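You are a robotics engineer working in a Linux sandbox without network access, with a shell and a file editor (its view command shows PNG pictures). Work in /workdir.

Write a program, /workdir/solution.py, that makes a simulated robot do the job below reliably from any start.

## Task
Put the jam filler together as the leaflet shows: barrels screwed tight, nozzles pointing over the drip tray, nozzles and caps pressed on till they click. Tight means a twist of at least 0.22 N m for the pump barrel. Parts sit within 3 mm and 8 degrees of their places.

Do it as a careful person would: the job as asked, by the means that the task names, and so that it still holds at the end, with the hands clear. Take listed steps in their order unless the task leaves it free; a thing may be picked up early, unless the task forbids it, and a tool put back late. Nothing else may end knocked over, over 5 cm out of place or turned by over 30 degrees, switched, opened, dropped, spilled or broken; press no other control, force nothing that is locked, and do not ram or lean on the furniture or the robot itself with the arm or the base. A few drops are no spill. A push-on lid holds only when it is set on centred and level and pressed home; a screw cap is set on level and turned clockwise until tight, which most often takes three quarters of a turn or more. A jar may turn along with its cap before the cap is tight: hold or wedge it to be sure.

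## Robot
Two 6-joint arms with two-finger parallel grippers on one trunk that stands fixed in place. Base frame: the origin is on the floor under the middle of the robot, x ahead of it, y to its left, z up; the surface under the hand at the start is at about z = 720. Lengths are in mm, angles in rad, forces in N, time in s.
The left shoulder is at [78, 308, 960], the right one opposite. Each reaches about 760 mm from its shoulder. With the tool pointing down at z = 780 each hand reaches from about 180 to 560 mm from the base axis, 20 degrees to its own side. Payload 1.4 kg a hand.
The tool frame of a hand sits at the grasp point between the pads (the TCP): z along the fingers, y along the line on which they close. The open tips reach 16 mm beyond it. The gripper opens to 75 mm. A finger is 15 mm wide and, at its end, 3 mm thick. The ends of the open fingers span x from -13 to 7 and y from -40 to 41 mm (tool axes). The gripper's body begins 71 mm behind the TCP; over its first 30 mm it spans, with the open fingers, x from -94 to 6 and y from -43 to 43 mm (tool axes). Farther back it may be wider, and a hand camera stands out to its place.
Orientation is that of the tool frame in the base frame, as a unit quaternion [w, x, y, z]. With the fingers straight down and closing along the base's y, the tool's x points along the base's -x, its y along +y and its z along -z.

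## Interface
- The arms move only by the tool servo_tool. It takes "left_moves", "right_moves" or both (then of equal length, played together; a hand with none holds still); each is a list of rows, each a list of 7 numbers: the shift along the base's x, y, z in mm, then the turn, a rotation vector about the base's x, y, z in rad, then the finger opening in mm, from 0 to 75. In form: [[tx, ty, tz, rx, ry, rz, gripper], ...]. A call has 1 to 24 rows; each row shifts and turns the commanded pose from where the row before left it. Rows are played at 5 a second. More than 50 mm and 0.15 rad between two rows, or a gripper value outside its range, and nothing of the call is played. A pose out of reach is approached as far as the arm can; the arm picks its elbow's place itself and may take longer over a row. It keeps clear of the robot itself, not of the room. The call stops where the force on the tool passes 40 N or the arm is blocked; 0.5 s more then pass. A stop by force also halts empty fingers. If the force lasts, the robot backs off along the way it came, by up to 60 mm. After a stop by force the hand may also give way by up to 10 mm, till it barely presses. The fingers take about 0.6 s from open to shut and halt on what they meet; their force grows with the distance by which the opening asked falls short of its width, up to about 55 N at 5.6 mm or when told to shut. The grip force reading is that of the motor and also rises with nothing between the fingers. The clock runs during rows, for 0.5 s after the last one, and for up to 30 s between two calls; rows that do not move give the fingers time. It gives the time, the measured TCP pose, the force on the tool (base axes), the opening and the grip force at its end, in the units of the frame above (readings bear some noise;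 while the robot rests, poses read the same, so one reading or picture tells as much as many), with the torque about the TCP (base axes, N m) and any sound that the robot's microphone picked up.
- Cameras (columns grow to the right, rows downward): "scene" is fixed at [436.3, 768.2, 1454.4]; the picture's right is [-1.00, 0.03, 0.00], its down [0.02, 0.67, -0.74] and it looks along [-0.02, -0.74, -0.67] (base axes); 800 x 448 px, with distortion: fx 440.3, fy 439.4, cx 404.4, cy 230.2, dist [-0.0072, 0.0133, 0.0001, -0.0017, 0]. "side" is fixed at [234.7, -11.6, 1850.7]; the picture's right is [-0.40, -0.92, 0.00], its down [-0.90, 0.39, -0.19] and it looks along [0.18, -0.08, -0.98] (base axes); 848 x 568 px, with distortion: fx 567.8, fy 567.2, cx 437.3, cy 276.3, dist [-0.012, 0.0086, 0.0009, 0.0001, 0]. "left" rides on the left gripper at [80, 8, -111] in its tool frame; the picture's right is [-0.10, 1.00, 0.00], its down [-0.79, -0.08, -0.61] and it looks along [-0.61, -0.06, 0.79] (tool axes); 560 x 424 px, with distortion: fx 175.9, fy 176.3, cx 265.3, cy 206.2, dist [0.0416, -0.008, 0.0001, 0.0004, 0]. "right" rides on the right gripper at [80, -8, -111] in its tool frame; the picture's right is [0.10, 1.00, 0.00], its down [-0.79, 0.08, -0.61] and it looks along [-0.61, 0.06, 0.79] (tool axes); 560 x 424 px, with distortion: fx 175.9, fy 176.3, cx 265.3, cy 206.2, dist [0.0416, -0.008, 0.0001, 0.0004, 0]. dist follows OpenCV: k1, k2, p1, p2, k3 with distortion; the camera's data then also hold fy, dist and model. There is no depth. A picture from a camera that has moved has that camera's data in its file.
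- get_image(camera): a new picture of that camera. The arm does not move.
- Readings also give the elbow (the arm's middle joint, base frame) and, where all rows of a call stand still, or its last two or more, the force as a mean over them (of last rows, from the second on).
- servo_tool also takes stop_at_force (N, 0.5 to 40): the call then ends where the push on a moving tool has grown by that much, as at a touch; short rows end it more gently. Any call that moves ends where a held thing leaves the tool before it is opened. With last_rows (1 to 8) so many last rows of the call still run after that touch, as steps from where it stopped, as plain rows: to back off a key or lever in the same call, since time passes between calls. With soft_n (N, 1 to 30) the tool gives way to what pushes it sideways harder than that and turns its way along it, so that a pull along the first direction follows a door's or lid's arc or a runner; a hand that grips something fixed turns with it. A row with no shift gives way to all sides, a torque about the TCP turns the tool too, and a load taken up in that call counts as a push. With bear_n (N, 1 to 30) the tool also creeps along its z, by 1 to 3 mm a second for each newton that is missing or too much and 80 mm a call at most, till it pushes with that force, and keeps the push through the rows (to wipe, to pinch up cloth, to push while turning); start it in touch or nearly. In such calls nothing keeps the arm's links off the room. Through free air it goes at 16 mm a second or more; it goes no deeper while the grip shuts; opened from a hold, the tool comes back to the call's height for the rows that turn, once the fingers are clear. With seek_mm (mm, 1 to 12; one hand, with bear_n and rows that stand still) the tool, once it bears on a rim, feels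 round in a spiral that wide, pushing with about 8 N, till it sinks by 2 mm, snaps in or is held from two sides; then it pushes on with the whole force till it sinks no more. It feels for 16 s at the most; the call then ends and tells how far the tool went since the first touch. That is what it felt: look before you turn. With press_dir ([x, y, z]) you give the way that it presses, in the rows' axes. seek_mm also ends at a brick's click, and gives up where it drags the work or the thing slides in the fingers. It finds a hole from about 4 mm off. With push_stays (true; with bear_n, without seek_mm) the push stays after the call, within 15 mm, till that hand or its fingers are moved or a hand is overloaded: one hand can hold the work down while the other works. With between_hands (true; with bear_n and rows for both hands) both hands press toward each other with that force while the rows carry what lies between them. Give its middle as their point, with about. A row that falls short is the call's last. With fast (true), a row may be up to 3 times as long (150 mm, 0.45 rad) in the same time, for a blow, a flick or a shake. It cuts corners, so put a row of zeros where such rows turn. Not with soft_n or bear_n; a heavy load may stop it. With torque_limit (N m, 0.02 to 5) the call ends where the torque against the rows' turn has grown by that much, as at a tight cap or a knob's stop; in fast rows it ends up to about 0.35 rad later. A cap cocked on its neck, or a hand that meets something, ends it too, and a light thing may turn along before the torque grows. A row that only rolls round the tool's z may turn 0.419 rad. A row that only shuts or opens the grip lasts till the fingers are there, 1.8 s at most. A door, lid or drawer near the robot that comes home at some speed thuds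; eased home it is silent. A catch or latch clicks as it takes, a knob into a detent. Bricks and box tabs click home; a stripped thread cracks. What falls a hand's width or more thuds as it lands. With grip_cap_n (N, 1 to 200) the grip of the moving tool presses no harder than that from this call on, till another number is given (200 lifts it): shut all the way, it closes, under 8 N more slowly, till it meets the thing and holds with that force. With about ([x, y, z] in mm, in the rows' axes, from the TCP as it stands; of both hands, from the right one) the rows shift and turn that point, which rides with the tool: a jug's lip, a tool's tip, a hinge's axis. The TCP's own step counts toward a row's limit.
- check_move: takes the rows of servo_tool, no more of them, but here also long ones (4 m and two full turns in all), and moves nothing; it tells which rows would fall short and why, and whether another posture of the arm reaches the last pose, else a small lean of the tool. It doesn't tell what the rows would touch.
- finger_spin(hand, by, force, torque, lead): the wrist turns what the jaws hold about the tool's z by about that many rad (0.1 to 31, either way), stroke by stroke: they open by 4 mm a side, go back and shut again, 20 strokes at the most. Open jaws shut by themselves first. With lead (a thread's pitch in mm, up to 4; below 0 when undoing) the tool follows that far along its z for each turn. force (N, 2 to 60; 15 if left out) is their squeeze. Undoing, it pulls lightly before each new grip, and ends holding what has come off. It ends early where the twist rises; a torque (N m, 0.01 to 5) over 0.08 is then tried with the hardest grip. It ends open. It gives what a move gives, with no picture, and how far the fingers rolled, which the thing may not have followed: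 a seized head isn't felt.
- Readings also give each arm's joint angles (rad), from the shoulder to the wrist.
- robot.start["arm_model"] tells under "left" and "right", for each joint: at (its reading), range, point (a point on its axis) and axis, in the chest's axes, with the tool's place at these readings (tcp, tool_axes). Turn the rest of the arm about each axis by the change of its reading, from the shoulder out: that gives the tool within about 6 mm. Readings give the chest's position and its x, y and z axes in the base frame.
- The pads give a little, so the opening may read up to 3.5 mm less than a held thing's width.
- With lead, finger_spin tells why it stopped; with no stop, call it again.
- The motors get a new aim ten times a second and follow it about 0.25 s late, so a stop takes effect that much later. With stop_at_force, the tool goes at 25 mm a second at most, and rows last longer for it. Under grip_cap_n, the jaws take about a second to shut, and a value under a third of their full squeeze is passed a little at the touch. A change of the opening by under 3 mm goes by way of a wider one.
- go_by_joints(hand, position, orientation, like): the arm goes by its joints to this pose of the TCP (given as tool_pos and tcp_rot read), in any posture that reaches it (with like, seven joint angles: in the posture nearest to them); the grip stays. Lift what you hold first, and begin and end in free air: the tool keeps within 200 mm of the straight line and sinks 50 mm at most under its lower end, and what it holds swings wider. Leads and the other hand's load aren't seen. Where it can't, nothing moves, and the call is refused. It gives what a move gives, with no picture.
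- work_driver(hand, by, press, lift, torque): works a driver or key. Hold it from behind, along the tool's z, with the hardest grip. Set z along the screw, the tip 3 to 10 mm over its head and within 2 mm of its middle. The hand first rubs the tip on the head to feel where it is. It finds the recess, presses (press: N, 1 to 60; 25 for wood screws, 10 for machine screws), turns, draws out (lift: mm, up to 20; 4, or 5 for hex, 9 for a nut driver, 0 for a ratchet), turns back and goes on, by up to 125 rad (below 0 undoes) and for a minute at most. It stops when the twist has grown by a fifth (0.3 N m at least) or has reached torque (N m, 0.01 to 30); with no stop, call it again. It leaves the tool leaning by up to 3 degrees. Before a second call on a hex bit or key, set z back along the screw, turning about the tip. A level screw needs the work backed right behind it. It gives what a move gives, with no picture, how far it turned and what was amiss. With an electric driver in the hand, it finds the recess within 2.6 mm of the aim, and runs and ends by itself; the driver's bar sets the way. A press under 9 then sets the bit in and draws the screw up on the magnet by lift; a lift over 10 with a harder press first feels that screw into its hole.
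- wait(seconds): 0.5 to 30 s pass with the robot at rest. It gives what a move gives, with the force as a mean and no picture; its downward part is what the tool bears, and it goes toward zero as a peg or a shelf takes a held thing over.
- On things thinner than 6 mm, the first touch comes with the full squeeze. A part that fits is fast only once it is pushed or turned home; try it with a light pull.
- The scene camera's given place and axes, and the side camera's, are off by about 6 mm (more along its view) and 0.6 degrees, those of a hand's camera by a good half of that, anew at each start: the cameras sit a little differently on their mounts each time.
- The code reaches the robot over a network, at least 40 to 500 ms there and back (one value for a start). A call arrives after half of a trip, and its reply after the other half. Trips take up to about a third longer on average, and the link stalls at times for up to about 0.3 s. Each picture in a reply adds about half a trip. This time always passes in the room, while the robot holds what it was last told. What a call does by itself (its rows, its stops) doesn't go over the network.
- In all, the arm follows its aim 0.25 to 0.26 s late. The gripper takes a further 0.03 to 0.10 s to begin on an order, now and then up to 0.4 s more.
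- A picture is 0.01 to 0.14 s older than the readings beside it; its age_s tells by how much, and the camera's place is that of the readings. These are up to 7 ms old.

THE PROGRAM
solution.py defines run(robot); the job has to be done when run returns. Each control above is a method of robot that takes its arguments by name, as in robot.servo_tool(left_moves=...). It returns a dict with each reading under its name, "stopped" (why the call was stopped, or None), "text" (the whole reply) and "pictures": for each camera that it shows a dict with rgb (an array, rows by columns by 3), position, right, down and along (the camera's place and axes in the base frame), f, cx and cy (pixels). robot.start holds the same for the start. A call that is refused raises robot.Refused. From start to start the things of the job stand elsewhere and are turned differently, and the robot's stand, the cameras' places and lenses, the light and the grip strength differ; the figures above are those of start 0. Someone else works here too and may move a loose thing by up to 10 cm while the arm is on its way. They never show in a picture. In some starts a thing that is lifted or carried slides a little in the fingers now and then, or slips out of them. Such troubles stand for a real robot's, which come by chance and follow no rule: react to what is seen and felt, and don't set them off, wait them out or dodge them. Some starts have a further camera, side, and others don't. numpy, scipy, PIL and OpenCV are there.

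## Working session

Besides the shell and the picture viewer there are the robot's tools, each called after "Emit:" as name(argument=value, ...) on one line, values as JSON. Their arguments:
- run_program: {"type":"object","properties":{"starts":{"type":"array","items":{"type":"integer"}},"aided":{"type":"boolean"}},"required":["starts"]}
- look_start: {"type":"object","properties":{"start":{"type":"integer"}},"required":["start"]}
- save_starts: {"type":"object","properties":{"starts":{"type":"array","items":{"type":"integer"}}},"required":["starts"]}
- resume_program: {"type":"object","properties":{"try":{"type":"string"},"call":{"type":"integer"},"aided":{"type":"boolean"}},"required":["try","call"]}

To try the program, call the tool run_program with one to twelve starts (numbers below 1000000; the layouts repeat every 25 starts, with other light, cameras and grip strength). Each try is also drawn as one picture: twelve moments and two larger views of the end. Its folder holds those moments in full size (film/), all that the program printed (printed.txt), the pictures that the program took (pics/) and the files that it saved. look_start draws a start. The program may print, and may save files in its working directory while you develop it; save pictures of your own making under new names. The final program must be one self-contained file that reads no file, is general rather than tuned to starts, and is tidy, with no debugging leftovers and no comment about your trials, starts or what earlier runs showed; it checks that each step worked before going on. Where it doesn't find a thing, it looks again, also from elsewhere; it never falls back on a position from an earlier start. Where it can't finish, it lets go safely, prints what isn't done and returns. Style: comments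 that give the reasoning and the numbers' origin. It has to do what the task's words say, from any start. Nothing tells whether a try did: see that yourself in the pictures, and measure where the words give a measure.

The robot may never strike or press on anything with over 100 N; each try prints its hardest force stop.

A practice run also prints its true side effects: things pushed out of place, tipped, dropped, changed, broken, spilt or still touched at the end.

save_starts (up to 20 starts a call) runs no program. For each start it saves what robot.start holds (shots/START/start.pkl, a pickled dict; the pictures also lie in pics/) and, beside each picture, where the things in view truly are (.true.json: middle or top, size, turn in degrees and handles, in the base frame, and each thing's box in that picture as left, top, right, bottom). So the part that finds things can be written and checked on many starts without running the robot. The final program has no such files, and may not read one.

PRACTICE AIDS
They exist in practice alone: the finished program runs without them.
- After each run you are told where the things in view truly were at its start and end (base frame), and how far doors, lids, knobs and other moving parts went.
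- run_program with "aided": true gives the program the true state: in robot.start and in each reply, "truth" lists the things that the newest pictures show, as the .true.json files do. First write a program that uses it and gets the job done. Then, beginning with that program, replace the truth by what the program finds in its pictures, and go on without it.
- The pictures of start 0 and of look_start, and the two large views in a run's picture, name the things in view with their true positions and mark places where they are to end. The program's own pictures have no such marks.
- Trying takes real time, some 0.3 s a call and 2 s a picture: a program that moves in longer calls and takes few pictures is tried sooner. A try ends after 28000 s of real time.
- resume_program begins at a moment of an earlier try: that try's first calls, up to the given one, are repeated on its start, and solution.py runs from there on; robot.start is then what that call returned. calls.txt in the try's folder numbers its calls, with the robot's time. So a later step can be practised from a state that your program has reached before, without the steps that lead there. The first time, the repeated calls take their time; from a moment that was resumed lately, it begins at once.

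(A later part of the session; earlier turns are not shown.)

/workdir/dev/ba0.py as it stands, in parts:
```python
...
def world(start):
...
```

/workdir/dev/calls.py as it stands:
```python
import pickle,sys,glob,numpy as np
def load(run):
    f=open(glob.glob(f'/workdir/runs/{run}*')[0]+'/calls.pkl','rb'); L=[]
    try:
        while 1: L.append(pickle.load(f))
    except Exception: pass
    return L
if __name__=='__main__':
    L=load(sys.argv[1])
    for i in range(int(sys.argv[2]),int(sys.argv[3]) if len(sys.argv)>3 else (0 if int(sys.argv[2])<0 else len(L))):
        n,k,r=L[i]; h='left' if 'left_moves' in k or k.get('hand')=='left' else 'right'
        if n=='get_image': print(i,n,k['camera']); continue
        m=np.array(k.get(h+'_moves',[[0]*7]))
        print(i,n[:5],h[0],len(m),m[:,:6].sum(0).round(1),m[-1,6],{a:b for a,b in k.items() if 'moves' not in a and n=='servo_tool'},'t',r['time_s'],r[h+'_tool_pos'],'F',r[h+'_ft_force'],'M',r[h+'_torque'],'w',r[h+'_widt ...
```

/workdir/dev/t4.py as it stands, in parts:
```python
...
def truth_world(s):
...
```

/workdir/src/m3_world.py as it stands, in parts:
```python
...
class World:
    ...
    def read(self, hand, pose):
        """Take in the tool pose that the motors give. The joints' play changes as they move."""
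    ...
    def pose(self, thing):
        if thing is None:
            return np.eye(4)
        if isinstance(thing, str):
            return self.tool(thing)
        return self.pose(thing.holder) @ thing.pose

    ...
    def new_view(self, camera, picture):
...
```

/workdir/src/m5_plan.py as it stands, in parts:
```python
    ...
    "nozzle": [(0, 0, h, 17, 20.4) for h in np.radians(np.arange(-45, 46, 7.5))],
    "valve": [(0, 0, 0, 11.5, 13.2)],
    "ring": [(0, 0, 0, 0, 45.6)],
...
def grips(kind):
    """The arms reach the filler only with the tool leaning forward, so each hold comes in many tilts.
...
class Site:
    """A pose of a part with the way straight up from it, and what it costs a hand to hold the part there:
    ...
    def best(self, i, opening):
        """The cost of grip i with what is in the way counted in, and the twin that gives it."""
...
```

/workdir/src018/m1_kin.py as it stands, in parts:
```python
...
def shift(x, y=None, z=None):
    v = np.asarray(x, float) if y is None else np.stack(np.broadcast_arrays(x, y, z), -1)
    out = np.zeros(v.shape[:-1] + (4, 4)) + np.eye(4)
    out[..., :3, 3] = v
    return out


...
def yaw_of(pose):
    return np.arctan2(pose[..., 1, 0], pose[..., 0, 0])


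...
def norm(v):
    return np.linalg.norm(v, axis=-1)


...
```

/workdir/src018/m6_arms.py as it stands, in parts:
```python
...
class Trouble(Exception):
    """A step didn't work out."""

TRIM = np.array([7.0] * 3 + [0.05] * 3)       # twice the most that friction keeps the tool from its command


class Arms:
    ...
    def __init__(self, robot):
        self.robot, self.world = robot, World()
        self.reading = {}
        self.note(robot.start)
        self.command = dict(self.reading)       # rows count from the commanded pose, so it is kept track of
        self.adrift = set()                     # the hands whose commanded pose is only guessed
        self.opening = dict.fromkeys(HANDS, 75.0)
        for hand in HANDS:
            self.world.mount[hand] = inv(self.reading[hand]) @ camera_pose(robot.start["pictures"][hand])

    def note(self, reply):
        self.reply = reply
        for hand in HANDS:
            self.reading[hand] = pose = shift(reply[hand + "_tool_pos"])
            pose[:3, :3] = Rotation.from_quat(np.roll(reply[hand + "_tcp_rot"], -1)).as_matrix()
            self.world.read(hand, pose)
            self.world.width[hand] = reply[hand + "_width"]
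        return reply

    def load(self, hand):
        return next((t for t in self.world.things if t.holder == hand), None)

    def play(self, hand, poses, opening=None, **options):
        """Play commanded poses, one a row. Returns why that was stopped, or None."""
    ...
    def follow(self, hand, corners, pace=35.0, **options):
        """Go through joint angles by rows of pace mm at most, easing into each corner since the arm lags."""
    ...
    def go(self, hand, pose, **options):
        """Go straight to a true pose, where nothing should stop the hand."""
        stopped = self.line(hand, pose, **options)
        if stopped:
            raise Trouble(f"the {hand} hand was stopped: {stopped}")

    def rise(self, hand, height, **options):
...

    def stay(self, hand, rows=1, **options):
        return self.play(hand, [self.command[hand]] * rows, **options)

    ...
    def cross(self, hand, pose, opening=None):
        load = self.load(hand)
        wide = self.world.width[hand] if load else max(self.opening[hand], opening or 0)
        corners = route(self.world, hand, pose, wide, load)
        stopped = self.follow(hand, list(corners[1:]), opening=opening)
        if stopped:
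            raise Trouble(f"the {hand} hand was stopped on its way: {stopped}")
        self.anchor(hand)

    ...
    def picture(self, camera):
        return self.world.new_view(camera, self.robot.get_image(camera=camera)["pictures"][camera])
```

```bash
cd /workdir/dev; export OMP_NUM_THREADS=1 OPENBLAS_NUM_THREADS=1; cat > t14.py <<'E'
from t4 import *
w,base=truth_world(20)
for t in w.things: print(t.kind,w.pose(t)[:3,3].round())
v=[t for t in w.things if t.kind=='valve' and abs(w.pose(t)[0,3]-676)<5][0]
ways=grips('valve')
for h in HANDS:
    S=Site(w,h,v,w.pose(v),50,ways,slack=0)
    S2=Site(w,h,v,w.pose(v),50,ways,slack=4)
    G=[Site(w,h,v,base.pose@shift(*n,57),35,ways) for n in NECKS]
    for i,g in enumerate(ways):
        c,tw=S.best(i,g.opening); c2,tw2=S2.best(i,g.opening)
        print(h,round(np.degrees(g.tilt)),'%.1f'%S.costs[i].min(),'%.1f'%c,None if tw is None else np.degrees(yaw_of(tw)).round(),'%.1f'%c2,['%.1f'%x.best(i,g.release)[0] for x in G])
E
python t14.py
```

```text
base [515.   0. 720.]
room [515.   0. 720.]
rack [ 642. -253.  720.]
tray [ 352. -220.  720.]
valve [676.   3. 720.]
ring [483. 187. 720.]
piston [679. 209. 720.]
valve [422. 201. 720.]
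ring [481. 280. 720.]
piston [581. 307. 720.]
bar [356.  42. 720.]
hopper [ 642. -253.  728.]
follower [ 445. -166.  720.]
lid [410. 432. 720.]
barrel [586. 213. 720.]
cap [362. -68. 720.]
barrel [691. 338. 720.]
cap [ 358. -111.  720.]
nozzle [ 574. -189.  730.]
nozzle [ 561. -298.  730.]
left -10 inf inf None inf ['inf', 'inf']
left -5 inf inf None inf ['inf', 'inf']
left 0 inf inf None inf ['3.8', 'inf']
left 5 inf inf None inf ['4.3', 'inf']
left 10 inf inf None inf ['4.4', 'inf']
left 15 inf inf None inf ['3.2', 'inf']
left 20 inf inf None inf ['3.2', 'inf']
left 25 inf inf None inf ['3.2', '4.0']
left 30 inf inf None inf ['3.2', '3.2']
left 35 inf inf None inf ['3.2', '3.2']
left 40 inf inf None inf ['3.2', '3.2']
left 45 inf inf None inf ['3.2', '3.2']
left 50 0.0 inf 0.0 inf ['3.2', '3.2']
left 55 0.0 inf 0.0 inf ['3.2', '3.2']
left 60 0.0 inf 0.0 inf ['3.2', '3.2']
left 65 0.0 inf 0.0 inf ['3.2', '3.2']
right -10 inf inf None inf ['inf', 'inf']
right -5 inf inf None inf ['inf', 'inf']
right 0 inf inf None inf ['inf', '3.8']
right 5 inf inf None inf ['inf', '4.3']
right 10 inf inf None inf ['inf', '4.4']
right 15 inf inf None inf ['inf', '3.2']
right 20 inf inf None inf ['inf', '3.2']
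right 25 inf inf None inf ['4.0', '3.2']
right 30 inf inf None inf ['3.2', '3.2']
right 35 inf inf None inf ['3.2', '3.2']
right 40 inf inf None inf ['3.2', '3.2']
right 45 inf inf None inf ['3.2', '3.2']
right 50 0.2 inf 0.0 inf ['3.2', '3.2']
right 55 0.0 inf 0.0 inf ['3.2', '3.2']
right 60 0.0 inf 0.0 inf ['3.2', '3.2']
right 65 0.0 inf 0.0 inf ['3.2', '3.2']
```

```bash
cd /workdir/dev; export OMP_NUM_THREADS=1 OPENBLAS_NUM_THREADS=1; head -20 util.py; diff ../src018/m5_plan.py ../src/m5_plan.py; diff ../src018/m2_shapes.py ../src/m2_shapes.py; python - <<'E'
import pickle,numpy as np
B=pickle.load(open('bases.pkl','rb'))
print({k:v[:2,3].round(0).tolist() for k,v in B.items()})
E
```

```text
import sys; sys.path.insert(0,'/workdir/src')
from m4_find import *
import pickle,time
np.set_printoptions(precision=1,suppress=True,linewidth=170)
NAME={'drip tray':'tray','pump valve':'valve','seal ring':'ring','piston':'piston','push bar':'bar','jam hopper':'hopper','follower plate':'follower','hopper lid':'lid','pump barrel':'barrel','piston cap':'cap','filling nozzle':'nozzle'}
def true_poses(truth):
    out=[]
    for t in truth:
        k=NAME[t['name']]; c=t['centre']; T=shift(c[0],c[1],t['foot_top_z'][0])@turn(2,np.radians(t['yaw']))
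        if k=='nozzle': T=T@turn(2,np.pi/2)@shift(26.5,0,0)
        out.append((k,T))
    return out
def reading_pose(r,h):
    w,x,y,z=r[h+'_tcp_rot']; T=shift(r[h+'_tool_pos']); T[:3,:3]=Rotation.from_quat([x,y,z,w]).as_matrix(); return T
def overlay(w,view,scale=2,box=None,gain=None):
    e,miss,steep,things=w.last
    im=np.clip(view.rgb*(gain or 135/np.median(view.rgb)),0,255).astype(np.uint8)
    im=cv2.resize(im,None,fx=scale,fy=scale,interpolation=cv2.INTER_CUBIC)
    for p,m,s in zip(e.uv,miss,steep):
        cv2.circle(im,tuple(((p+.5)*scale*8-4).astype(int)),9,(0,255,0) if abs(m)<.8 and s>.035 else (255,0,255),-1,cv2.LINE_AA,3)
65,66c65,66
<     """How far the arm keeps from everything in these tool poses. The fingers may touch the table, and the part.
<     The other arm is parked meanwhile."""
---
>     """How far the arm keeps from everything in these tool poses. The fingers may graze the table, and touch
>     the part. The other arm is parked meanwhile."""
73a74
>     tips = apply(poses, fingers[:, :3]), fingers[:, 3]
75,76c76,77
<              gaps(world, apply(poses, fingers[:, :3]), fingers[:, 3], [t for t in things if t not in rough]),
<              np.maximum(5 + gaps(world, apply(poses, fingers[:, :3]), fingers[:, 3], rough), 1)]
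---
>              gaps(world, *tips, [t for t in things if t not in rough]), np.maximum(5 + gaps(world, *tips, rough), 1),
>              np.where((tips[0][..., 2] - tips[1]).min(1) > TABLE - 3.5, AMPLE, -AMPLE)]
127c128,129
<     for each grip and each of the part's twins, more near the joints' limits, and inf beyond them."""
---
>     for each grip and each of the part's twins, more near the joints' limits, and inf beyond them.
>     A part is never held quite as planned, so once it is in the hand, the margins are let off by slack (mm)."""
129,130c131,132
<     def __init__(self, world, hand, part, pose, rise, ways):
<         self.world, self.hand, self.part = world, hand, part
---
>     def __init__(self, world, hand, part, pose, rise, ways, slack=0.0):
>         self.world, self.hand, self.part, self.slack = world, hand, part, slack
135c137
<         self.costs = np.where(room > 0.02, 3 * np.clip(1 - room / 0.3, 0, 1) ** 2
---
>         self.costs = np.where(room > 0.02 - slack / 100, 3 * np.clip(1 - room / 0.3, 0, None) ** 2
145c147
<         costs[able] += np.where(gap > 0, 4 * np.clip(1 - gap / 9, 0, 1) ** 2, np.inf)
---
>         costs[able] += np.where(gap > -self.slack, 4 * np.clip(1 - gap / 9, 0, None) ** 2, np.inf)
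168a171,201
> 
> 
> def stroke_plan(world, hand, barrel, pose):
>     """How this hand can best turn a barrel that has this pose: the merit, the grip, and the headings at which
>     a stroke begins and ends. Long strokes are best, by an upright tool, and not at the arm's full stretch."""
>     ways, best = grips("barrel"), (-np.inf, None, 0, 0)
>     site = Site(world, hand, barrel, pose, 12, ways)
>     headings = wrap(yaw_of(twins("barrel")))
>     order = np.argsort(headings)
>     for i, grip in enumerate(ways):
>         free = site.costs[i] < 2.4
>         if free.any():
>             free[free] = clearance(world, hand, site.poses[0, i, free], site.q[0, i, free], grip.opening, barrel) > 3
>         for able, bonus in ((free, 0), (free & (site.q[:, i, :, 2].min(0) > 0.68), 1.2)):
>             for run in np.split(order, np.flatnonzero(~able[order])):
>                 run = headings[run[able[run]]]
>                 if len(run) > 3:
>                     middle, half = (run[0] + run[-1]) / 2, min((run[-1] - run[0]) / 2, 1.2)
>                     merit = bonus + 2 * half - abs(grip.tilt)
>                     best = max(best, (merit, grip, middle + half, middle - half), key=lambda b: b[0])
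>     return best
> 
> 
> def free_places(world, hand, part, near):
>     """Points of the table with room for the part and the fingers, the handiest first."""
>     places = grid(np.arange(300, 520, 30), np.arange(-420, 500, 30), TABLE).reshape(-1, 3)
>     posts = places[:, None] + np.array([4, 15, 40])[:, None] * UP
>     others = [t for t in world.things if t is not part and t.holder not in HANDS]
>     room = gaps(world, posts, np.full(3, norm(part.shape.corners[:, :2]).max() + 20), others)
>     cost = norm(places[:, :2] - (380, 220 * SIDE[hand])) + 0.3 * norm(places[:, :2] - near[:2]) - 6 * room
>     return places[[i for i in np.argsort(cost) if room[i] > 0]]
301,302c301,302
<     s = shapes["trunk"] = Shape()
<     s.box(STEEL, (-135, 135), (-420, 420), (845, 910))
---
>     s = shapes["trunk"] = Shape()           # the slab, its post and the arms' feet, with 10 mm to spare
>     s.box(STEEL, (-88, 173), (-445, 445), (785, 866))
303a304,305
>     for hand in HANDS:
>         s.tube(STEEL, 60, 860, 1000, at=shoulder(hand)[:2], show="")
308a311
> FIXTURES = ("base", "rack")
{0: [514.0, -42.0], 1: [511.0, -54.0], 2: [518.0, 2.0], 3: [517.0, -4.0], 4: [524.0, -70.0], 5: [476.0, -29.0], 6: [470.0, 160.0], 7: [460.0, -40.0], 8: [505.0, 56.0], 9: [468.0, 46.0], 10: [512.0, -4.0], 11: [464.0, 4.0], 12: [505.0, 120.0], 13: [463.0, -96.0], 14: [468.0, 152.0], 15: [469.0, 88.0], 16: [456.0, 73.0], 17: [523.0, 91.0], 18: [476.0, 10.0], 19: [469.0, 4.0], 20: [508.0, 10.0], 21: [520.0, 44.0], 22: [565.0, 73.0], 23: [476.0, 4.0], 24: [462.0, -0.0]}
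```

Emit:
look_start(start=20)

```text
time_s: 0.0
left_tool_pos: [353.3, 181.5, 953.0]
left_tcp_rot: [0.005, 0.003, 1.0, 0.004]
left_ft_force: [-0.6, 0.0, 0.7]
left_torque: [-0.02, 0.0, 0.0]
left_width: 75.0
left_grasp_force: 0.0
left_joint angles: [0.344, 0.325, 0.0, 1.552, 1.258, 1.58, 0.337]
left_elbow: [159.7, 265.3, 1211.4]
right_tool_pos: [362.0, -157.7, 953.4]
right_tcp_rot: [0.002, -0.005, 1.0, 0.005]
right_ft_force: [-0.3, 0.8, -0.3]
right_torque: [0.02, 0.02, 0.0]
right_width: 75.3
right_grasp_force: 0.1
right_joint angles: [0.389, 0.393, 0.0, 1.459, 1.285, 1.564, 0.379]
right_elbow: [169.9, -253.3, 1203.8]
chest position: [0.1, 0.0, 960.1]
chest axes: [[1.0, 0.0, 0.0], [0.0, 1.0, 0.0], [0.0, 0.0, 1.0]]
pictures: runs/019_start20/pics/000_scene.png, runs/019_start20/pics/000_right.png, runs/019_start20/pics/000_left.png, runs/019_start20/pics/000_side.png
```

```bash
cd /workdir; python - <<'E'
import cv2,numpy as np
a=cv2.imread('runs/019_start20/pics/000_side.png'); b=cv2.imread('runs/019_start20/pics/000_scene.png')
print(a.shape,b.shape)
w=max(a.shape[1],b.shape[1]); f=lambda x:np.pad(x,((0,0),(0,w-x.shape[1]),(0,0)))
cv2.imwrite('/tmp/a.png',np.vstack([f(a),f(b)]))
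E
```

```text
(568, 848, 3) (448, 800, 3)
```

View /tmp/a.png

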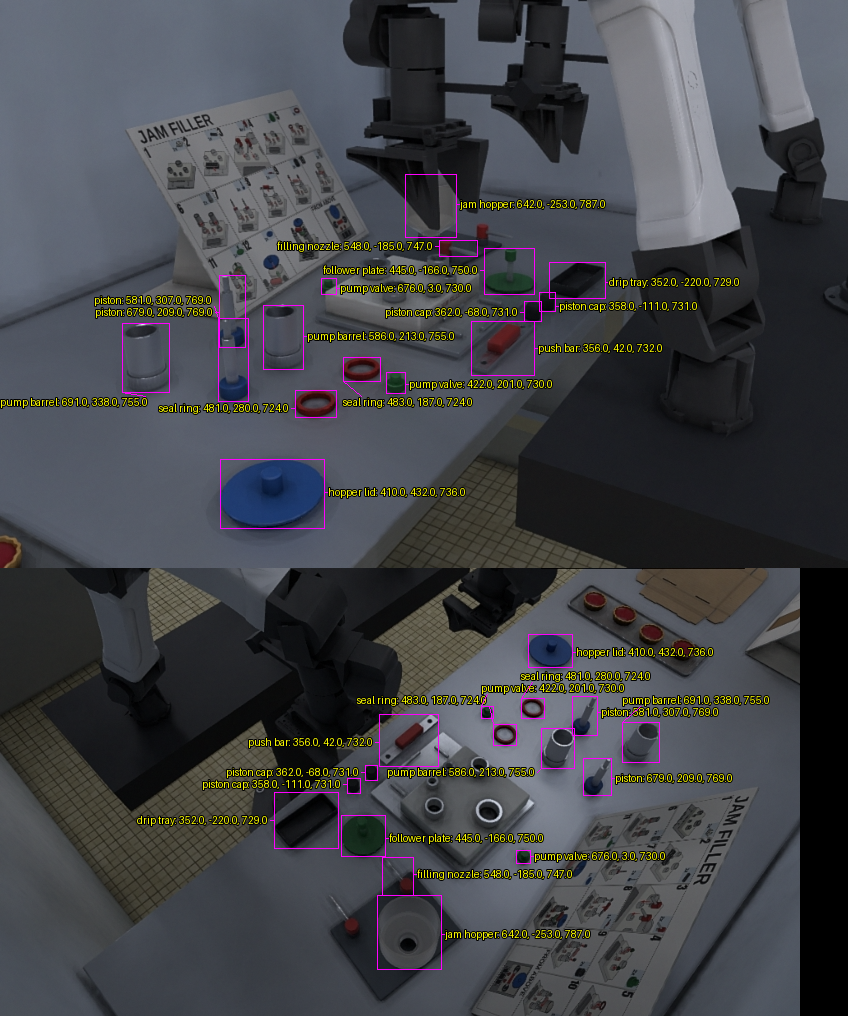

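```bash
cd /workdir; python dev/calls.py 018_start105 133 147 | cut -c1-250; grep -h TROUBLE runs/018_*/log.txt | cut -c1-200; grep -h "SLID" runs/018_*/log.txt | awk '{print}' | cut -c1-120 | head -70
```

```text
133 servo r 13 [-104.5  184.4  -37.7    0.2   -0.2    0.4] 32.2 {} t 216.3 [355.7, 205.2, 811.3] F [1.8, 1.8, 0.5] M [-0.02, 0.02, -0.04] w 31.9 0.0  
134 get_image right
135 servo r 2 [ -1.7   0.7 -34.    0.    0.   -0. ] 32.2 {} t 218.1 [355.3, 207.0, 780.3] F [0.5, 0.2, 0.7] M [-0.08, -0.02, 0.0] w 31.9 0.0  
136 get_image right
137 servo r 3 [ -1.    0.6 -16.7   0.    0.    0. ] 32.2 {} t 220.2 [355.6, 208.4, 764.2] F [-0.1, -0.8, 1.3] M [-0.02, 0.01, -0.06] w 31.9 0.0  
138 servo r 1 [ 0.1  0.8 -1.6  0.   0.   0. ] 32.2 {} t 221.2 [355.7, 208.6, 760.5] F [-2.7, -4.6, 0.1] M [-0.04, 0.0, -0.03] w 31.9 0.0  
139 servo r 1 [ 0.1  0.7  0.1  0.  -0.   0. ] 32.2 {} t 222.2 [357.3, 211.8, 760.8] F [-4.0, -4.8, 0.9] M [-0.01, -0.04, -0.04] w 31.9 0.0  
140 servo r 1 [-0.6 -0.8 -0.1 -0.   0.   0. ] 32.2 {} t 223.2 [356.8, 212.3, 760.9] F [-2.5, -3.7, -0.1] M [0.04, 0.02, -0.02] w 31.9 0.1  
141 servo r 1 [-0.3 -1.  -0.1 -0.  -0.   0. ] 32.2 {} t 224.2 [355.6, 209.1, 757.9] F [2.2, 3.0, -0.6] M [0.0, -0.03, 0.0] w 31.9 0.0  
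142 servo r 1 [ 0.2  0.4  1.2  0.  -0.   0. ] 32.2 {} t 225.3 [355.5, 209.2, 758.0] F [0.4, 0.7, 0.1] M [-0.04, 0.02, -0.03] w 31.9 0.1  
143 servo r 1 [ 0.3  0.3  1.2  0.  -0.   0. ] 32.2 {} t 226.3 [355.7, 212.0, 760.8] F [-1.5, -2.9, 0.2] M [0.06, 0.02, -0.01] w 31.9 0.0  
144 servo r 1 [ 0.3 -1.  -0.1 -0.   0.  -0. ] 32.2 {} t 227.3 [355.3, 209.9, 759.0] F [1.1, 3.8, -0.1] M [0.04, 0.05, 0.03] w 31.9 0.0  
145 servo r 1 [0. 0. 0. 0. 0. 0.] 0.0 {'grip_cap_n': 200} t 228.6 [355.5, 211.1, 760.2] F [0.5, -1.0, -0.3] M [0.01, 0.01, -0.03] w 21.5 60.4  
146 servo r 1 [0. 0. 0. 0. 0. 0.] 32.2 {} t 229.8 [356.2, 210.5, 760.5] F [-1.3, -0.9, -0.6] M [-0.01, 0.01, -0.03] w 32.0 0.0  
191 TROUBLE the filler isn't where it was [([514.0, 17.0, 812.0], [807.0, 817.0], 1), ([642.0, 222.0, 724.0], [720.0, 728.0], 0)]
527 TROUBLE the bar isn't where it was [([324.0, -1.0, 732.0], [720.0, 744.0], 0)]
176 TROUBLE the ring can't be set in as it is held [([603.0, 287.0, 764.0], [760.0, 769.0], 1), ([463.0, 145.0, 724.0], [720.0, 728.0], 0)]
178 TROUBLE the ring slipped out of the fingers [([604.0, 289.0, 724.0], [720.0, 728.0], 0), ([463.0, 145.0, 724.0], [720.0, 728.0], 0)]
233 TROUBLE the ring can't be set in as it is held [([515.0, 11.0, 769.0], [765.0, 773.0], 0), ([466.0, 144.0, 762.0], [758.0, 766.0], 0)]
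243 TROUBLE the ring can't be set in as it is held [([515.0, 11.0, 769.0], [765.0, 773.0], 0), ([237.0, -333.0, 977.0], [956.0, 998.0], 34)]
253 TROUBLE the ring can't be set in as it is held [([515.0, 11.0, 769.0], [765.0, 773.0], 0), ([426.0, -111.0, 922.0], [904.0, 939.0], 27)]
257 TROUBLE the ring slipped out of the fingers [([515.0, 11.0, 769.0], [765.0, 773.0], 0), ([410.0, -148.0, 735.0], [731.0, 739.0], 0)]
322 TROUBLE the barrel doesn't go in [([502.0, 68.0, 823.0], [787.0, 859.0], 2), ([447.0, 207.0, 755.0], [720.0, 790.0], 0)]
333 TROUBLE the barrel can't be set in as it is held [([237.0, 332.0, 968.0], [928.0, 1008.0], 12), ([447.0, 207.0, 755.0], [720.0, 790.0], 0)]
343 TROUBLE the barrel can't be set in as it is held [([431.0, 115.0, 900.0], [863.0, 937.0], 4), ([447.0, 207.0, 755.0], [720.0, 790.0], 0)]
353 TROUBLE the barrel can't be set in as it is held [([239.0, 330.0, 967.0], [927.0, 1007.0], 12), ([447.0, 207.0, 755.0], [720.0, 790.0], 0)]
448 TROUBLE the left hand can't reach there [([515.0, 59.0, 808.0], [773.0, 843.0], 0), ([515.0, -61.0, 808.0], [773.0, 843.0], 0)]
472 TROUBLE the barrel isn't to be seen [([515.0, 59.0, 808.0], [773.0, 843.0], 0), ([515.0, -61.0, 808.0], [773.0, 843.0], 0)]
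495 TROUBLE the barrel isn't to be seen [([515.0, 59.0, 808.0], [773.0, 843.0], 0), ([515.0, -61.0, 808.0], [773.0, 843.0], 0)]
518 TROUBLE the barrel isn't to be seen [([515.0, 59.0, 808.0], [773.0, 843.0], 0), ([515.0, -61.0, 808.0], [773.0, 843.0], 0)]
532 TROUBLE the left hand can't reach there [([514.0, -110.0, 808.0], [773.0, 843.0], 0), ([515.0, 10.0, 808.0], [773.0, 843.0], 0)]
555 TROUBLE the barrel isn't to be seen [([514.0, -110.0, 808.0], [773.0, 843.0], 0), ([515.0, 10.0, 808.0], [773.0, 843.0], 0)]
577 TROUBLE the barrel isn't to be seen [([514.0, -110.0, 808.0], [773.0, 843.0], 0), ([515.0, 10.0, 808.0], [773.0, 843.0], 0)]
599 TROUBLE the barrel isn't to be seen [([514.0, -110.0, 808.0], [773.0, 843.0], 0), ([515.0, 10.0, 808.0], [773.0, 843.0], 0)]
147 TROUBLE the valve wasn't gripped as meant [([465.0, 11.0, 775.0], [765.0, 785.0], 0), ([366.0, 194.0, 730.0], [720.0, 740.0], 0)]
547 TROUBLE the bar isn't where it was [([282.0, 19.0, 732.0], [720.0, 744.0], 0)]
33 TROUBLE the filler isn't where it was [([373.0, 145.0, 766.0], [756.0, 777.0], 1)]
180 TROUBLE the left hand can't reach there [([464.0, 210.0, 775.0], [765.0, 785.0], 0), ([454.0, 93.0, 798.0], [785.0, 811.0], 9)]
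190 TROUBLE the valve can't be set in as it is held [([464.0, 210.0, 775.0], [765.0, 785.0], 0), ([244.0, 323.0, 973.0], [961.0, 984.0], 5)]
200 TROUBLE the valve can't be set in as it is held [([464.0, 210.0, 775.0], [765.0, 785.0], 0), ([434.0, 101.0, 908.0], [897.0, 919.0], 3)]
210 TROUBLE the valve can't be set in as it is held [([464.0, 210.0, 775.0], [765.0, 785.0], 0), ([242.0, 326.0, 972.0], [960.0, 983.0], 5)]
207 TROUBLE the ring can't be set in as it is held [([378.0, 134.0, 764.0], [760.0, 768.0], 0), ([463.0, 11.0, 769.0], [765.0, 773.0], 0)]
217 TROUBLE the ring can't be set in as it is held [([246.0, -332.0, 981.0], [969.0, 992.0], 14), ([463.0, 11.0, 769.0], [765.0, 773.0], 0)]
226 TROUBLE the ring can't be set in as it is held [([437.0, -111.0, 924.0], [916.0, 931.0], 6), ([463.0, 11.0, 769.0], [765.0, 773.0], 0)]
235 TROUBLE the ring can't be set in as it is held [([346.0, -284.0, 947.0], [932.0, 962.0], 20), ([463.0, 11.0, 769.0], [765.0, 773.0], 0)]
114 TROUBLE the valve isn't where it was [([390.0, 270.0, 730.0], [720.0, 740.0], 0), ([397.0, 224.0, 730.0], [720.0, 741.0], 0)]
136 TROUBLE the left hand can't reach there [([514.0, 113.0, 807.0], [796.0, 818.0], 2), ([431.0, 217.0, 730.0], [720.0, 740.0], 0)]
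146 TROUBLE the valve can't be set in as it is held [([250.0, 324.0, 972.0], [960.0, 983.0], 4), ([431.0, 217.0, 730.0], [720.0, 740.0], 0)]
155 TROUBLE the valve can't be set in as it is held [([442.0, 106.0, 908.0], [896.0, 919.0], 4), ([431.0, 217.0, 730.0], [720.0, 740.0], 0)]
501 TROUBLE the left hand was stopped: stopped in row 1 (left hand): the force on the tool passed its limit at 41 N (the readings are from after the stop) (hand on the robot's body); the commanded pos
644 TROUBLE the follower isn't where it was [([455.0, -256.0, 750.0], [720.0, 780.0], 0)]
103 TROUBLE the valve isn't where it was [([260.0, 28.0, 730.0], [720.0, 740.0], 0), ([276.0, 304.0, 730.0], [720.0, 740.0], 0)]
132 TROUBLE the left hand can't reach there [([260.0, 28.0, 730.0], [720.0, 740.0], 0), ([462.0, 62.0, 805.0], [795.0, 816.0], 1)]
156 TROUBLE the valve slipped out of the fingers [([260.0, 28.0, 730.0], [720.0, 740.0], 0), ([464.0, 61.0, 775.0], [765.0, 785.0], 0)]
195 TROUBLE the left hand can't reach there [([462.0, 59.0, 807.0], [796.0, 817.0], 1), ([464.0, 61.0, 775.0], [765.0, 785.0], 0)]
92    SLID nozzle 0.45>0.54 [-1.5  0.   0.   0.   0.   0. ] d[ 0.8 -4.6] z53 tilt0
258    SLID barrel 0.46>0.54 [ 0.   0.  -1.5  0.   0.   0. ] d[ 0.6 -0.9] z91 tilt1
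372    SLID barrel 0.30>0.49 [-1.5  0.   0.   0.   0.   0. ] d[-1.1 -3. ] z38 tilt1
40    SLID tray 0.44>0.58 [ 1.9  0.  -0.1  0.   6.   0. ] d[ 0.5 -3. ] z19 tilt0
198    SLID ring 0.63>0.73 [-1.5  0.   0.   0.   0.   0. ] d[-0.8 -1.8] z38 tilt2
31    SLID tray 0.57>0.67 [-1.5  0.   3.   0.   0.   0. ] d[-3.1  0.9] z41 tilt0
233    SLID ring 0.36>0.67 [-1.5  0.  -1.5  0.   0.   0. ] d[1.8 2.1] z43 tilt1
339    SLID barrel 0.41>0.50 [ 0.   0.  -1.5  0.   0.   0. ] d[-0.5  2. ] z177 tilt18
30    SLID tray 0.54>0.66 [0.2 0.  1.4 0.  6.  0. ] d[3.4 0.2] z40 tilt0
216    SLID barrel 0.46>0.54 [ 0.  0. -3.  0.  0.  0.] d[2.7 1.2] z70 tilt1
30    SLID tray 0.53>0.67 [0.1 0.  1.5 0.  6.  0. ] d[3.1 5.9] z42 tilt1
205    SLID ring 0.08>0.60 [-4.5  0.   0.   0.   0.   0. ] d[3.5 7.9] z45 tilt2
30    SLID tray 0.52>0.63 [ 1.6  0.  -1.5 -0.   6.  -0. ] d[ 4.  -1.1] z42 tilt0
34    SLID tray 0.51>0.63 [ 1.7  0.   0.1 -0.   6.  -0. ] d[ 4.7 -1.2] z24 tilt1
169    SLID valve 0.29>0.51 [-1.5  0.  -1.5  0.   0.   0. ] d[ 6.2 -1.2] z38 tilt2
368    SLID barrel 0.41>0.55 [ 0.  0. -3.  0.  0.  0.] d[ 3.9 -1.9] z36 tilt1
655    SLID hopper 0.40>0.53 [-1.5  0.   0.   0.   0.   0. ] d[ 2.8 -3.6] z48 tilt2
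709    SLID lid 0.35>0.66 [-3.   0.   1.5  0.   0.   0. ] d[ 3.1 -3.9] z44 tilt0
140    SLID valve 0.28>0.38 [ -2.4   0.   -0.6   0.  -11.9   0. ] d[ 1.1 -7.1] z76 tilt1
171    SLID valve 0.29>0.46 [ 9.9  0.  -8.  -0.  11.9  0. ] d[  8.4 -11.6] z75 tilt1
180    SLID valve 0.25>0.53 [ -7.5   0.    2.1   0.  -23.9  -0. ] d[  6.1 -10.3] z65 tilt9
31    SLID tray 0.61>0.70 [-1.5  0.   3.   0.   0.   0. ] d[ 3.  -0.9] z42 tilt0
87    SLID nozzle 0.37>0.58 [-2.3  0.   1.5 -0.  -6.   0. ] d[ 5.  -2.7] z49 tilt3
207    SLID ring 0.61>0.76 [-1.5  0.  -1.5  0.   0.   0. ] d[ 3.7 -1.7] z40 tilt0
136    SLID valve 0.29>0.41 [ -3.9   0.    1.2  -0.  -11.9  -0. ] d[ 7.  -1.5] z76 tilt2
265    SLID barrel 0.42>0.50 [-1.5  0.   4.5  0.   0.   0. ] d[2.3 1. ] z62 tilt0
35    SLID tray 0.36>0.57 [3. 0. 0. 0. 0. 0.] d[ 4.2 -4.6] z25 tilt0
526    SLID bar 0.44>0.57 [-1.5  0.   0.   0.   0.   0. ] d[ 1.  -5.3] z42 tilt0
622    SLID hopper 0.27>0.36 [-1.5  0.   1.5  0.   0.   0. ] d[ 1.5 -5.4] z45 tilt2
53    SLID nozzle 0.34>0.54 [-1.5  0.   0.   0.   0.   0. ] 
132    SLID valve 0.31>0.42 [ -4.1   0.    0.7   0.  -11.9   0. ] d[2.1 5.2] z75 tilt1
195    SLID valve 0.29>0.39 [-13.9   0.   10.3  -0.  -23.9  -0. ] d[-3.9  8.2] z76 tilt1
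```

```bash
cd /workdir/src; python - <<'E'
import re
def sub(path,old,new,count=1):
    s=open(path).read(); assert s.count(old)>=1,(path,old); 
    if count==1: assert s.count(old)==1,(path,old,s.count(old))
    open(path,'w').write(s.replace(old,new))
sub('m5_plan.py','"valve": [(0, 0, 0, 11.5, 13.2)]','"valve": [(0, 0, 0, 12.3, 13.2)]')
# ---- m6
sub('m6_arms.py','''TRIM = np.array([7.0] * 3 + [0.05] * 3)       # twice the most that friction keeps the tool from its command
''','''TRIM = np.array([7.0] * 3 + [0.05] * 3)       # twice the most that friction keeps the tool from its command
TOUCH = 16.0                                  # N; twice the most that friction shows as a force in free air
''')
sub('m6_arms.py','''        self.reading = {}
        self.note(robot.start)
''','''        self.reading, self.clicks = {}, 0
        self.note(robot.start)
''')
sub('m6_arms.py','''        self.reply = reply
        for hand in HANDS:
''','''        self.reply = reply
        self.listen(reply)
        for hand in HANDS:
''')
sub('m6_arms.py','''        return reply

    def load(self, hand):
''','''
    def listen(self, reply):
        self.clicks += "snap" in (reply.get("heard") or "")

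    def force(self, hand):
        return np.array(self.reply[hand + "_ft_force"], float)

    def load(self, hand):
''')
sub('m6_arms.py','''        if stopped:
            raise Trouble(f"the {hand} hand was stopped: {stopped}")
''','''        if stopped or norm(self.force(hand)) > TOUCH:
            raise Trouble(f"the {hand} hand met something")
''')
sub('m6_arms.py','''    def stay(self, hand, rows=1, **options):
''','''    def rest(self, hand):
        """Stop pushing: aim at where the hand is."""
        self.play(hand, [self.reading[hand]])

    def stay(self, hand, rows=1, **options):
''')
sub('m6_arms.py','''        stopped = self.follow(hand, list(corners[1:]), opening=opening)
        if stopped:
            raise Trouble(f"the {hand} hand was stopped on its way: {stopped}")
''','''        if self.follow(hand, list(corners[1:]), opening=opening):
            raise Trouble(f"the {hand} hand met something on its way")
''')
sub('m6_arms.py','''        return self.world.new_view(camera, self.robot.get_image(camera=camera)["pictures"][camera])
''','''        reply = self.robot.get_image(camera=camera)
        self.listen(reply)
        return self.world.new_view(camera, reply["pictures"][camera])
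''')
E
python - <<'E'
import pickle,sys
sys.path[:0]=['/workdir/dev','/workdir/src']
import calls
L=calls.load('018_start105')
for i,l in enumerate(L):
    if l[2].get('heard'): print(i,l[0],l[2]['heard'])
print([ (k,v) for k,v in L[134][2].items() if k not in('truth','pictures')])
E
sed -n 150,260p /workdir/runs/018_start105/log.txt | cut -c1-200 | grep -v home | sed -n 10,100p
```

```text
72 servo_tool snap
97 servo_tool snap
611 servo_tool snap
641 servo_tool snap
[('stopped', None), ('text', 'taken'), ('taken', '')]
472   stroke 7 M-0.17 the torque grew by the amount asked; the t802 off[-0.2 -0. ] z52.6 lean[0.3 0. ] part 71/0.83 filler 0.76/372 L0   | d[ 3.7 -2. ] z53 tilt0
476   left t806 off[ 0.1 -0.1] z52.8 lean[-0.1  0.2] part 73/0.75 filler 0.75/323 L0   | d[ 3.7 -2. ] z53 tilt0
476 == cp 9
476 ### 9 piston left tilt 20 cost 2.2 at [539.9 219.5 720.1]
487   brought t825 off[-1.7 -1.3] z146.0 lean[0.3 0.3] part 53/0.95 filler 0.83/330 L0 F[-4.6, 3.3, -2.1] w12.6  | d[ 3.3 -2.1] z145 tilt1
493   by hand t830 off[-0.1  0.4] z123.3 lean[-0.2 -0.1] part 53/0.91 filler 0.82/348 L0 F[0.2, -0.5, -0.8] w12.6  | d[ 3.1 -2.5] z123 tilt1
494   by scene t830 off[-0.3  0.4] z123.6 lean[-0.3 -0.1] part 21/0.71 filler 0.72/190 L0 F[0.2, -0.5, -0.8] w12.6  | d[ 3.4 -2.5] z123 tilt1
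502   aimed t840 off[ 0.6 -0. ] z126.1 lean[-0.2 -0.1] part 21/0.71 filler 0.72/190 L0 F[1.9, -0.9, 0.6] w12.6  | d[ 3.4 -1. ] z126 tilt1
503   pushed t842 off[-1.7  2.6] z121.0 lean[-0.1 -0.1] part 21/0.71 filler 0.72/190 L0 F[0.6, -0.8, 12.3] w12.6  | d[ 3.6 -1.7] z122 tilt1
504    stop stopped in row 3 (left hand): it sank and bears again, or is held from two sides; the comm
504   sought t849 off[ 1.2 -1. ] z68.2 lean[-5.1  4.9] part 21/0.71 filler 0.72/190 L0 F[-1.8, 0.3, 4.3] w12.6  | d[ 4.  -2.2] z67 tilt6
509   left t854 off[ 0.  -0.1] z67.3 lean[0.2 0.2] part 29/0.84 filler 0.82/350 L0   | d[ 4.7 -2.5] z67 tilt0
509 == cp 10
509 ### 10 piston left tilt 35 cost 2.9 at [487.8 276.7 720.4]
520   brought t872 off[0.7 2.3] z145.6 lean[-0.2  0.1] part 58/0.85 filler 0.82/155 L0 F[-4.1, 2.9, -1.8] w12.6  | d[ 1.9 -1.8] z145 tilt1
529   by hand t881 off[1.4 0.3] z125.1 lean[-0.  -0.1] part 58/0.86 filler 0.78/175 L0 F[-3.8, 2.9, -2.1] w12.7  | d[ 2.  -2.6] z125 tilt1
530   by scene t881 off[1.1 0.6] z125.4 lean[-0.1 -0.1] part 24/0.86 filler 0.69/184 L0 F[-3.8, 2.9, -2.1] w12.7  | d[ 2.3 -2.8] z125 tilt1
538   aimed t890 off[-0.3 -1.5] z124.3 lean[0.1 0.3] part 24/0.86 filler 0.69/184 L0 F[1.6, -1.4, 0.2] w12.7  | d[ 2.6 -2. ] z122 tilt1
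539   pushed t892 off[-0.1 -0.5] z116.6 lean[-0. -0.] part 24/0.86 filler 0.69/184 L0 F[1.7, -2.5, -0.3] w12.7  | d[ 3.5 -1.7] z115 tilt1
540   lowered t895 off[0.2 0.7] z71.9 lean[ 0.1 -0.2] part 24/0.86 filler 0.69/184 L0 F[-0.6, 0.5, -0.1] w12.7  | d[ 3.1 -3.8] z71 tilt1
544   left t899 off[-0.1 -0. ] z67.3 lean[0.2 0.2] part 31/0.82 filler 0.83/228 L0   | d[ 2.9 -2.6] z67 tilt0
544 == cp 11
544 ### 11 bar right tilt 15 cost 0.4 at [300.5 -50.3 720.2]
547    gone? right bar 94/0.08 
547   LOW bar part 94/0.08 filler 0.86/126 L0 refined 0.25 [10.5 15. ] 
547 TROUBLE the bar isn't where it was [([282.0, 19.0, 732.0], [720.0, 744.0], 0)]
552    vantage left [430. 110. 925.] 0 True
555    vantage right [ 430. -110.  935.] 0 True
557    vantage right [ 340. -280.  960.] 0 True
557    trace base 0.50
557    trace rack 0.62
557    find bar 0.71 [278.5  21. ] d[ 3.5 -2. ] z0 tilt0
557 ### 11 bar right tilt 20 cost 0.7 at [278.5  20.8 720.2]
567   brought t953 off[1.5 3.5] z187.7 lean[-0.7 -0.4] yaw-0.4 part 82/0.57 filler 0.76/325 L0 F[-3.2, -1.5, -1.3] w21.5  | d[2.9 0.7] z188 tilt1
575   by hand t961 off[0.5 0.7] z166.9 lean[ 0.1 -0.1] yaw-0.2 part 82/0.57 filler 0.78/317 L0 F[2.7, 1.6, -0.9] w21.5  | d[2.8 0.5] z166 tilt1
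576   by scene t961 off[0.5 0.7] z166.9 lean[ 0.1 -0.1] yaw-0.2 part 36/0.59 filler 0.72/184 L0 F[2.7, 1.6, -0.9] w21.5  | d[2.7 0.5] z166 tilt1
579   aimed t965 off[0.1 0.1] z166.8 lean[ 0.  -0.1] yaw0.1 part 36/0.59 filler 0.72/184 L0 F[1.2, 0.6, -1.3] w21.5  | d[3.2 0.1] z166 tilt1
580   pushed t967 off[-1.1 -0.9] z156.6 lean[0.2 0.2] yaw0.1 part 36/0.59 filler 0.72/184 L0 F[3.6, 2.4, 0.6] w21.5  | d[3.3 0. ] z155 tilt1
581   lowered t968 off[-1.1 -0.9] z142.5 lean[0.2 0. ] yaw0.3 part 36/0.59 filler 0.72/184 L0 F[2.6, 1.1, 1.8] w21.5  | d[3.4 0.1] z142 tilt1
585   left t972 off[-0.7 -0.2] z141.7 lean[ 0.3 -0.1] yaw0.5 part 86/0.78 filler 0.74/417 L0   | d[ 3.7 -2.2] z142 tilt0
585 == cp 12
585 ### 12 cap left tilt 15 cost 1.9 at [424.4 150.1 719.6]
596   brought t995 off[3.1 1.6] z187.6 lean[-0.7  0.1] part 18/1.00 filler 0.80/381 L0 F[0.2, -0.9, 0.8] w21.4  | d[ 2.5 -2.4] z188 tilt1
600   by hand t999 off[2.7 1.5] z168.7 lean[-0.6 -0.2] part 18/0.83 filler 0.81/380 L0 F[0.4, -1.3, 1.6] w21.4  | d[ 2.9 -2.3] z169 tilt1
601   by scene t999 off[2.7 1.5] z168.6 lean[-0.4 -0.4] part 7/0.83 filler 0.75/233 L0 F[0.4, -1.3, 1.6] w21.4  | d[ 1.8 -1.2] z167 tilt1
609   aimed t1008 off[-0.4  0.1] z167.6 lean[0.1 0.1] part 7/0.83 filler 0.75/233 L0 F[3.0, -2.3, 0.5] w21.4  | d[ 2.9 -1.9] z167 tilt1
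610   pushed t1010 off[-0.7  0.4] z159.0 lean[0.2 0.2] part 7/0.83 filler 0.75/233 L0 F[-0.1, -1.3, 0.0] w21.4  | d[ 3.1 -2.2] z160 tilt0
611   pressed 14 t1012 off[-1.7  0.9] z147.2 lean[-0.2  0.4] part 7/0.83 filler 0.75/233 L0 F[1.2, -0.3, 16.7] w21.4 snap | d[ 4.2 -1.7] z150 tilt0
616   left t1017 off[0.1 0.2] z149.0 lean[0.2 0.3] part 24/0.71 filler 0.79/387 L0   | d[ 2.2 -2.1] z150 tilt0
616 == cp 13
616 ### 13 cap right tilt 15 cost 1.5 at [372.9 124.  719.9]
628   brought t1042 off[-2.5  5.2] z187.6 lean[-0.1 -0.1] part 17/1.00 filler 0.76/405 L0 F[1.4, 0.7, -0.4] w21.3  | d[ 3.1 -1.2] z188 tilt0
633   by hand t1047 off[-0.5  0.1] z168.8 lean[-0.4  0.1] part 17/1.00 filler 0.78/412 L0 F[-0.3, 0.9, 0.8] w21.3  | d[ 3.1 -1. ] z169 tilt0
634   by scene t1047 off[-0.5  0.1] z168.8 lean[-0.4  0.1] part 5/0.83 filler 0.73/164 L0 F[-0.3, 0.9, 0.8] w21.3  | d[ 3.2 -2. ] z169 tilt0
639   aimed t1054 off[0.2 0.3] z166.5 lean[0.1 0. ] part 5/0.83 filler 0.73/164 L0 F[-2.8, -0.8, 0.0] w21.3  | d[ 3.4 -2.3] z167 tilt1
640   pushed t1055 off[-1.4 -0.6] z158.7 lean[0.4 0.1] part 5/0.83 filler 0.73/164 L0 F[-0.9, -0.2, 1.5] w21.3  | d[ 3.9 -1.3] z159 tilt1
641   pressed 14 t1058 off[-1.3 -0.7] z147.3 lean[ 0.  -0.1] part 5/0.83 filler 0.73/164 L0 F[-3.1, -1.1, 13.0] w21.3 snap | d[ 3.8 -1.2] z150 tilt0
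646   left t1062 off[-0.3 -0. ] z148.9 lean[-0.1  0. ] part 24/0.94 filler 0.80/417 L0   | d[ 2.1 -1.9] z150 tilt0
646 == cp 14
646 ### 14 hopper right tilt 20 cost 0.3 at [ 576.5 -268.   727.2]
655    SLID hopper 0.40>0.53 [-1.5  0.   0.   0.   0.   0. ] d[ 2.8 -3.6] z48 tilt2
657   brought t1078 off[-6.4 -3.1] z80.9 lean[1.3 0.7] part 72/0.68 filler 0.69/244 L0 F[4.8, 3.2, 0.5] w3.4  | d[ 2.8 -1.2] z80 tilt1
664   by hand t1085 off[0.6 1.1] z67.4 lean[-0.  -0.2] part 69/0.80 filler 0.67/232 L0 F[-2.1, -0.7, -2.5] w3.4  | d[ 3.2 -1.4] z67 tilt1
666   aimed t1088 off[-0.6  0.1] z66.1 lean[0.2 0. ] part 69/0.80 filler 0.67/232 L0 F[1.6, -0.1, -1.6] w3.4  | d[ 4.3 -2.6] z66 tilt1
667   pushed t1089 off[-0.2  0.2] z56.7 lean[0.  0.1] part 69/0.80 filler 0.67/232 L0 F[4.1, 3.1, -0.7] w3.4  | d[ 4.  -2.8] z56 tilt1
668   lowered t1091 off[-0.3  0.5] z46.2 lean[-0. -0.] part 69/0.80 filler 0.67/232 L0 F[1.5, 0.5, -1.8] w3.4  | d[ 4.1 -2.9] z46 tilt1
672   left t1094 off[ 0.3 -0. ] z44.4 lean[ 0.9 -0.3] part 75/0.59 filler 0.68/282 L0   | d[ 3.9 -2.4] z45 tilt0
672 == cp 15
672 ### 15 follower right tilt 25 cost 0.5 at [ 404.  -268.5  720.6]
683   brought t1112 off[ 0.3 -4.5] z186.0 lean[-0.1 -0.1] part 70/0.82 filler 0.64/234 L0 F[-2.2, -1.4, -0.8] w16.6  | d[ 2. -2.] z186 tilt1
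689   by hand t1118 off[-0.7 -0.1] z163.4 lean[0.2 0.2] part 70/0.77 filler 0.67/265 L0 F[2.3, 1.2, -0.5] w16.6  | d[ 2.2 -1.7] z164 tilt0
690   by scene t1118 off[-1.1 -0.3] z163.9 lean[0.2 0.2] part 31/0.89 filler 0.73/246 L0 F[2.3, 1.2, -0.5] w16.6  | d[ 2.6 -1.6] z164 tilt0
692   aimed t1121 off[0.5 0.1] z165.3 lean[-0.  -0.1] part 31/0.89 filler 0.73/246 L0 F[-1.1, -0.1, -2.6] w16.6  | d[ 2.  -0.8] z165 tilt1
693   pushed t1123 off[-1.1 -0.7] z153.1 lean[ 0.2 -0. ] part 31/0.89 filler 0.73/246 L0 F[4.6, 2.3, 0.4] w16.6  | d[ 2.6 -1.1] z153 tilt0
694   lowered t1126 off[-0.2 -0.2] z99.2 lean[-0.  -0.1] part 31/0.89 filler 0.73/246 L0 F[1.9, -0.2, 1.2] w16.6  | d[ 3.6 -0.8] z100 tilt1
698   left t1130 off[-0.5 -0.4] z89.6 lean[ 0.9 -0.2] part 34/0.62 filler 0.68/312 L0   | d[ 2.6 -0.6] z91 tilt0
698 == cp 16
698 ### 16 lid left tilt 40 cost 1.2 at [372.4 370.7 720. ]
709    SLID lid 0.35>0.66 [-3.   0.   1.5  0.   0.   0. ] d[ 3.1 -3.9] z44 tilt0
709    no match left
```

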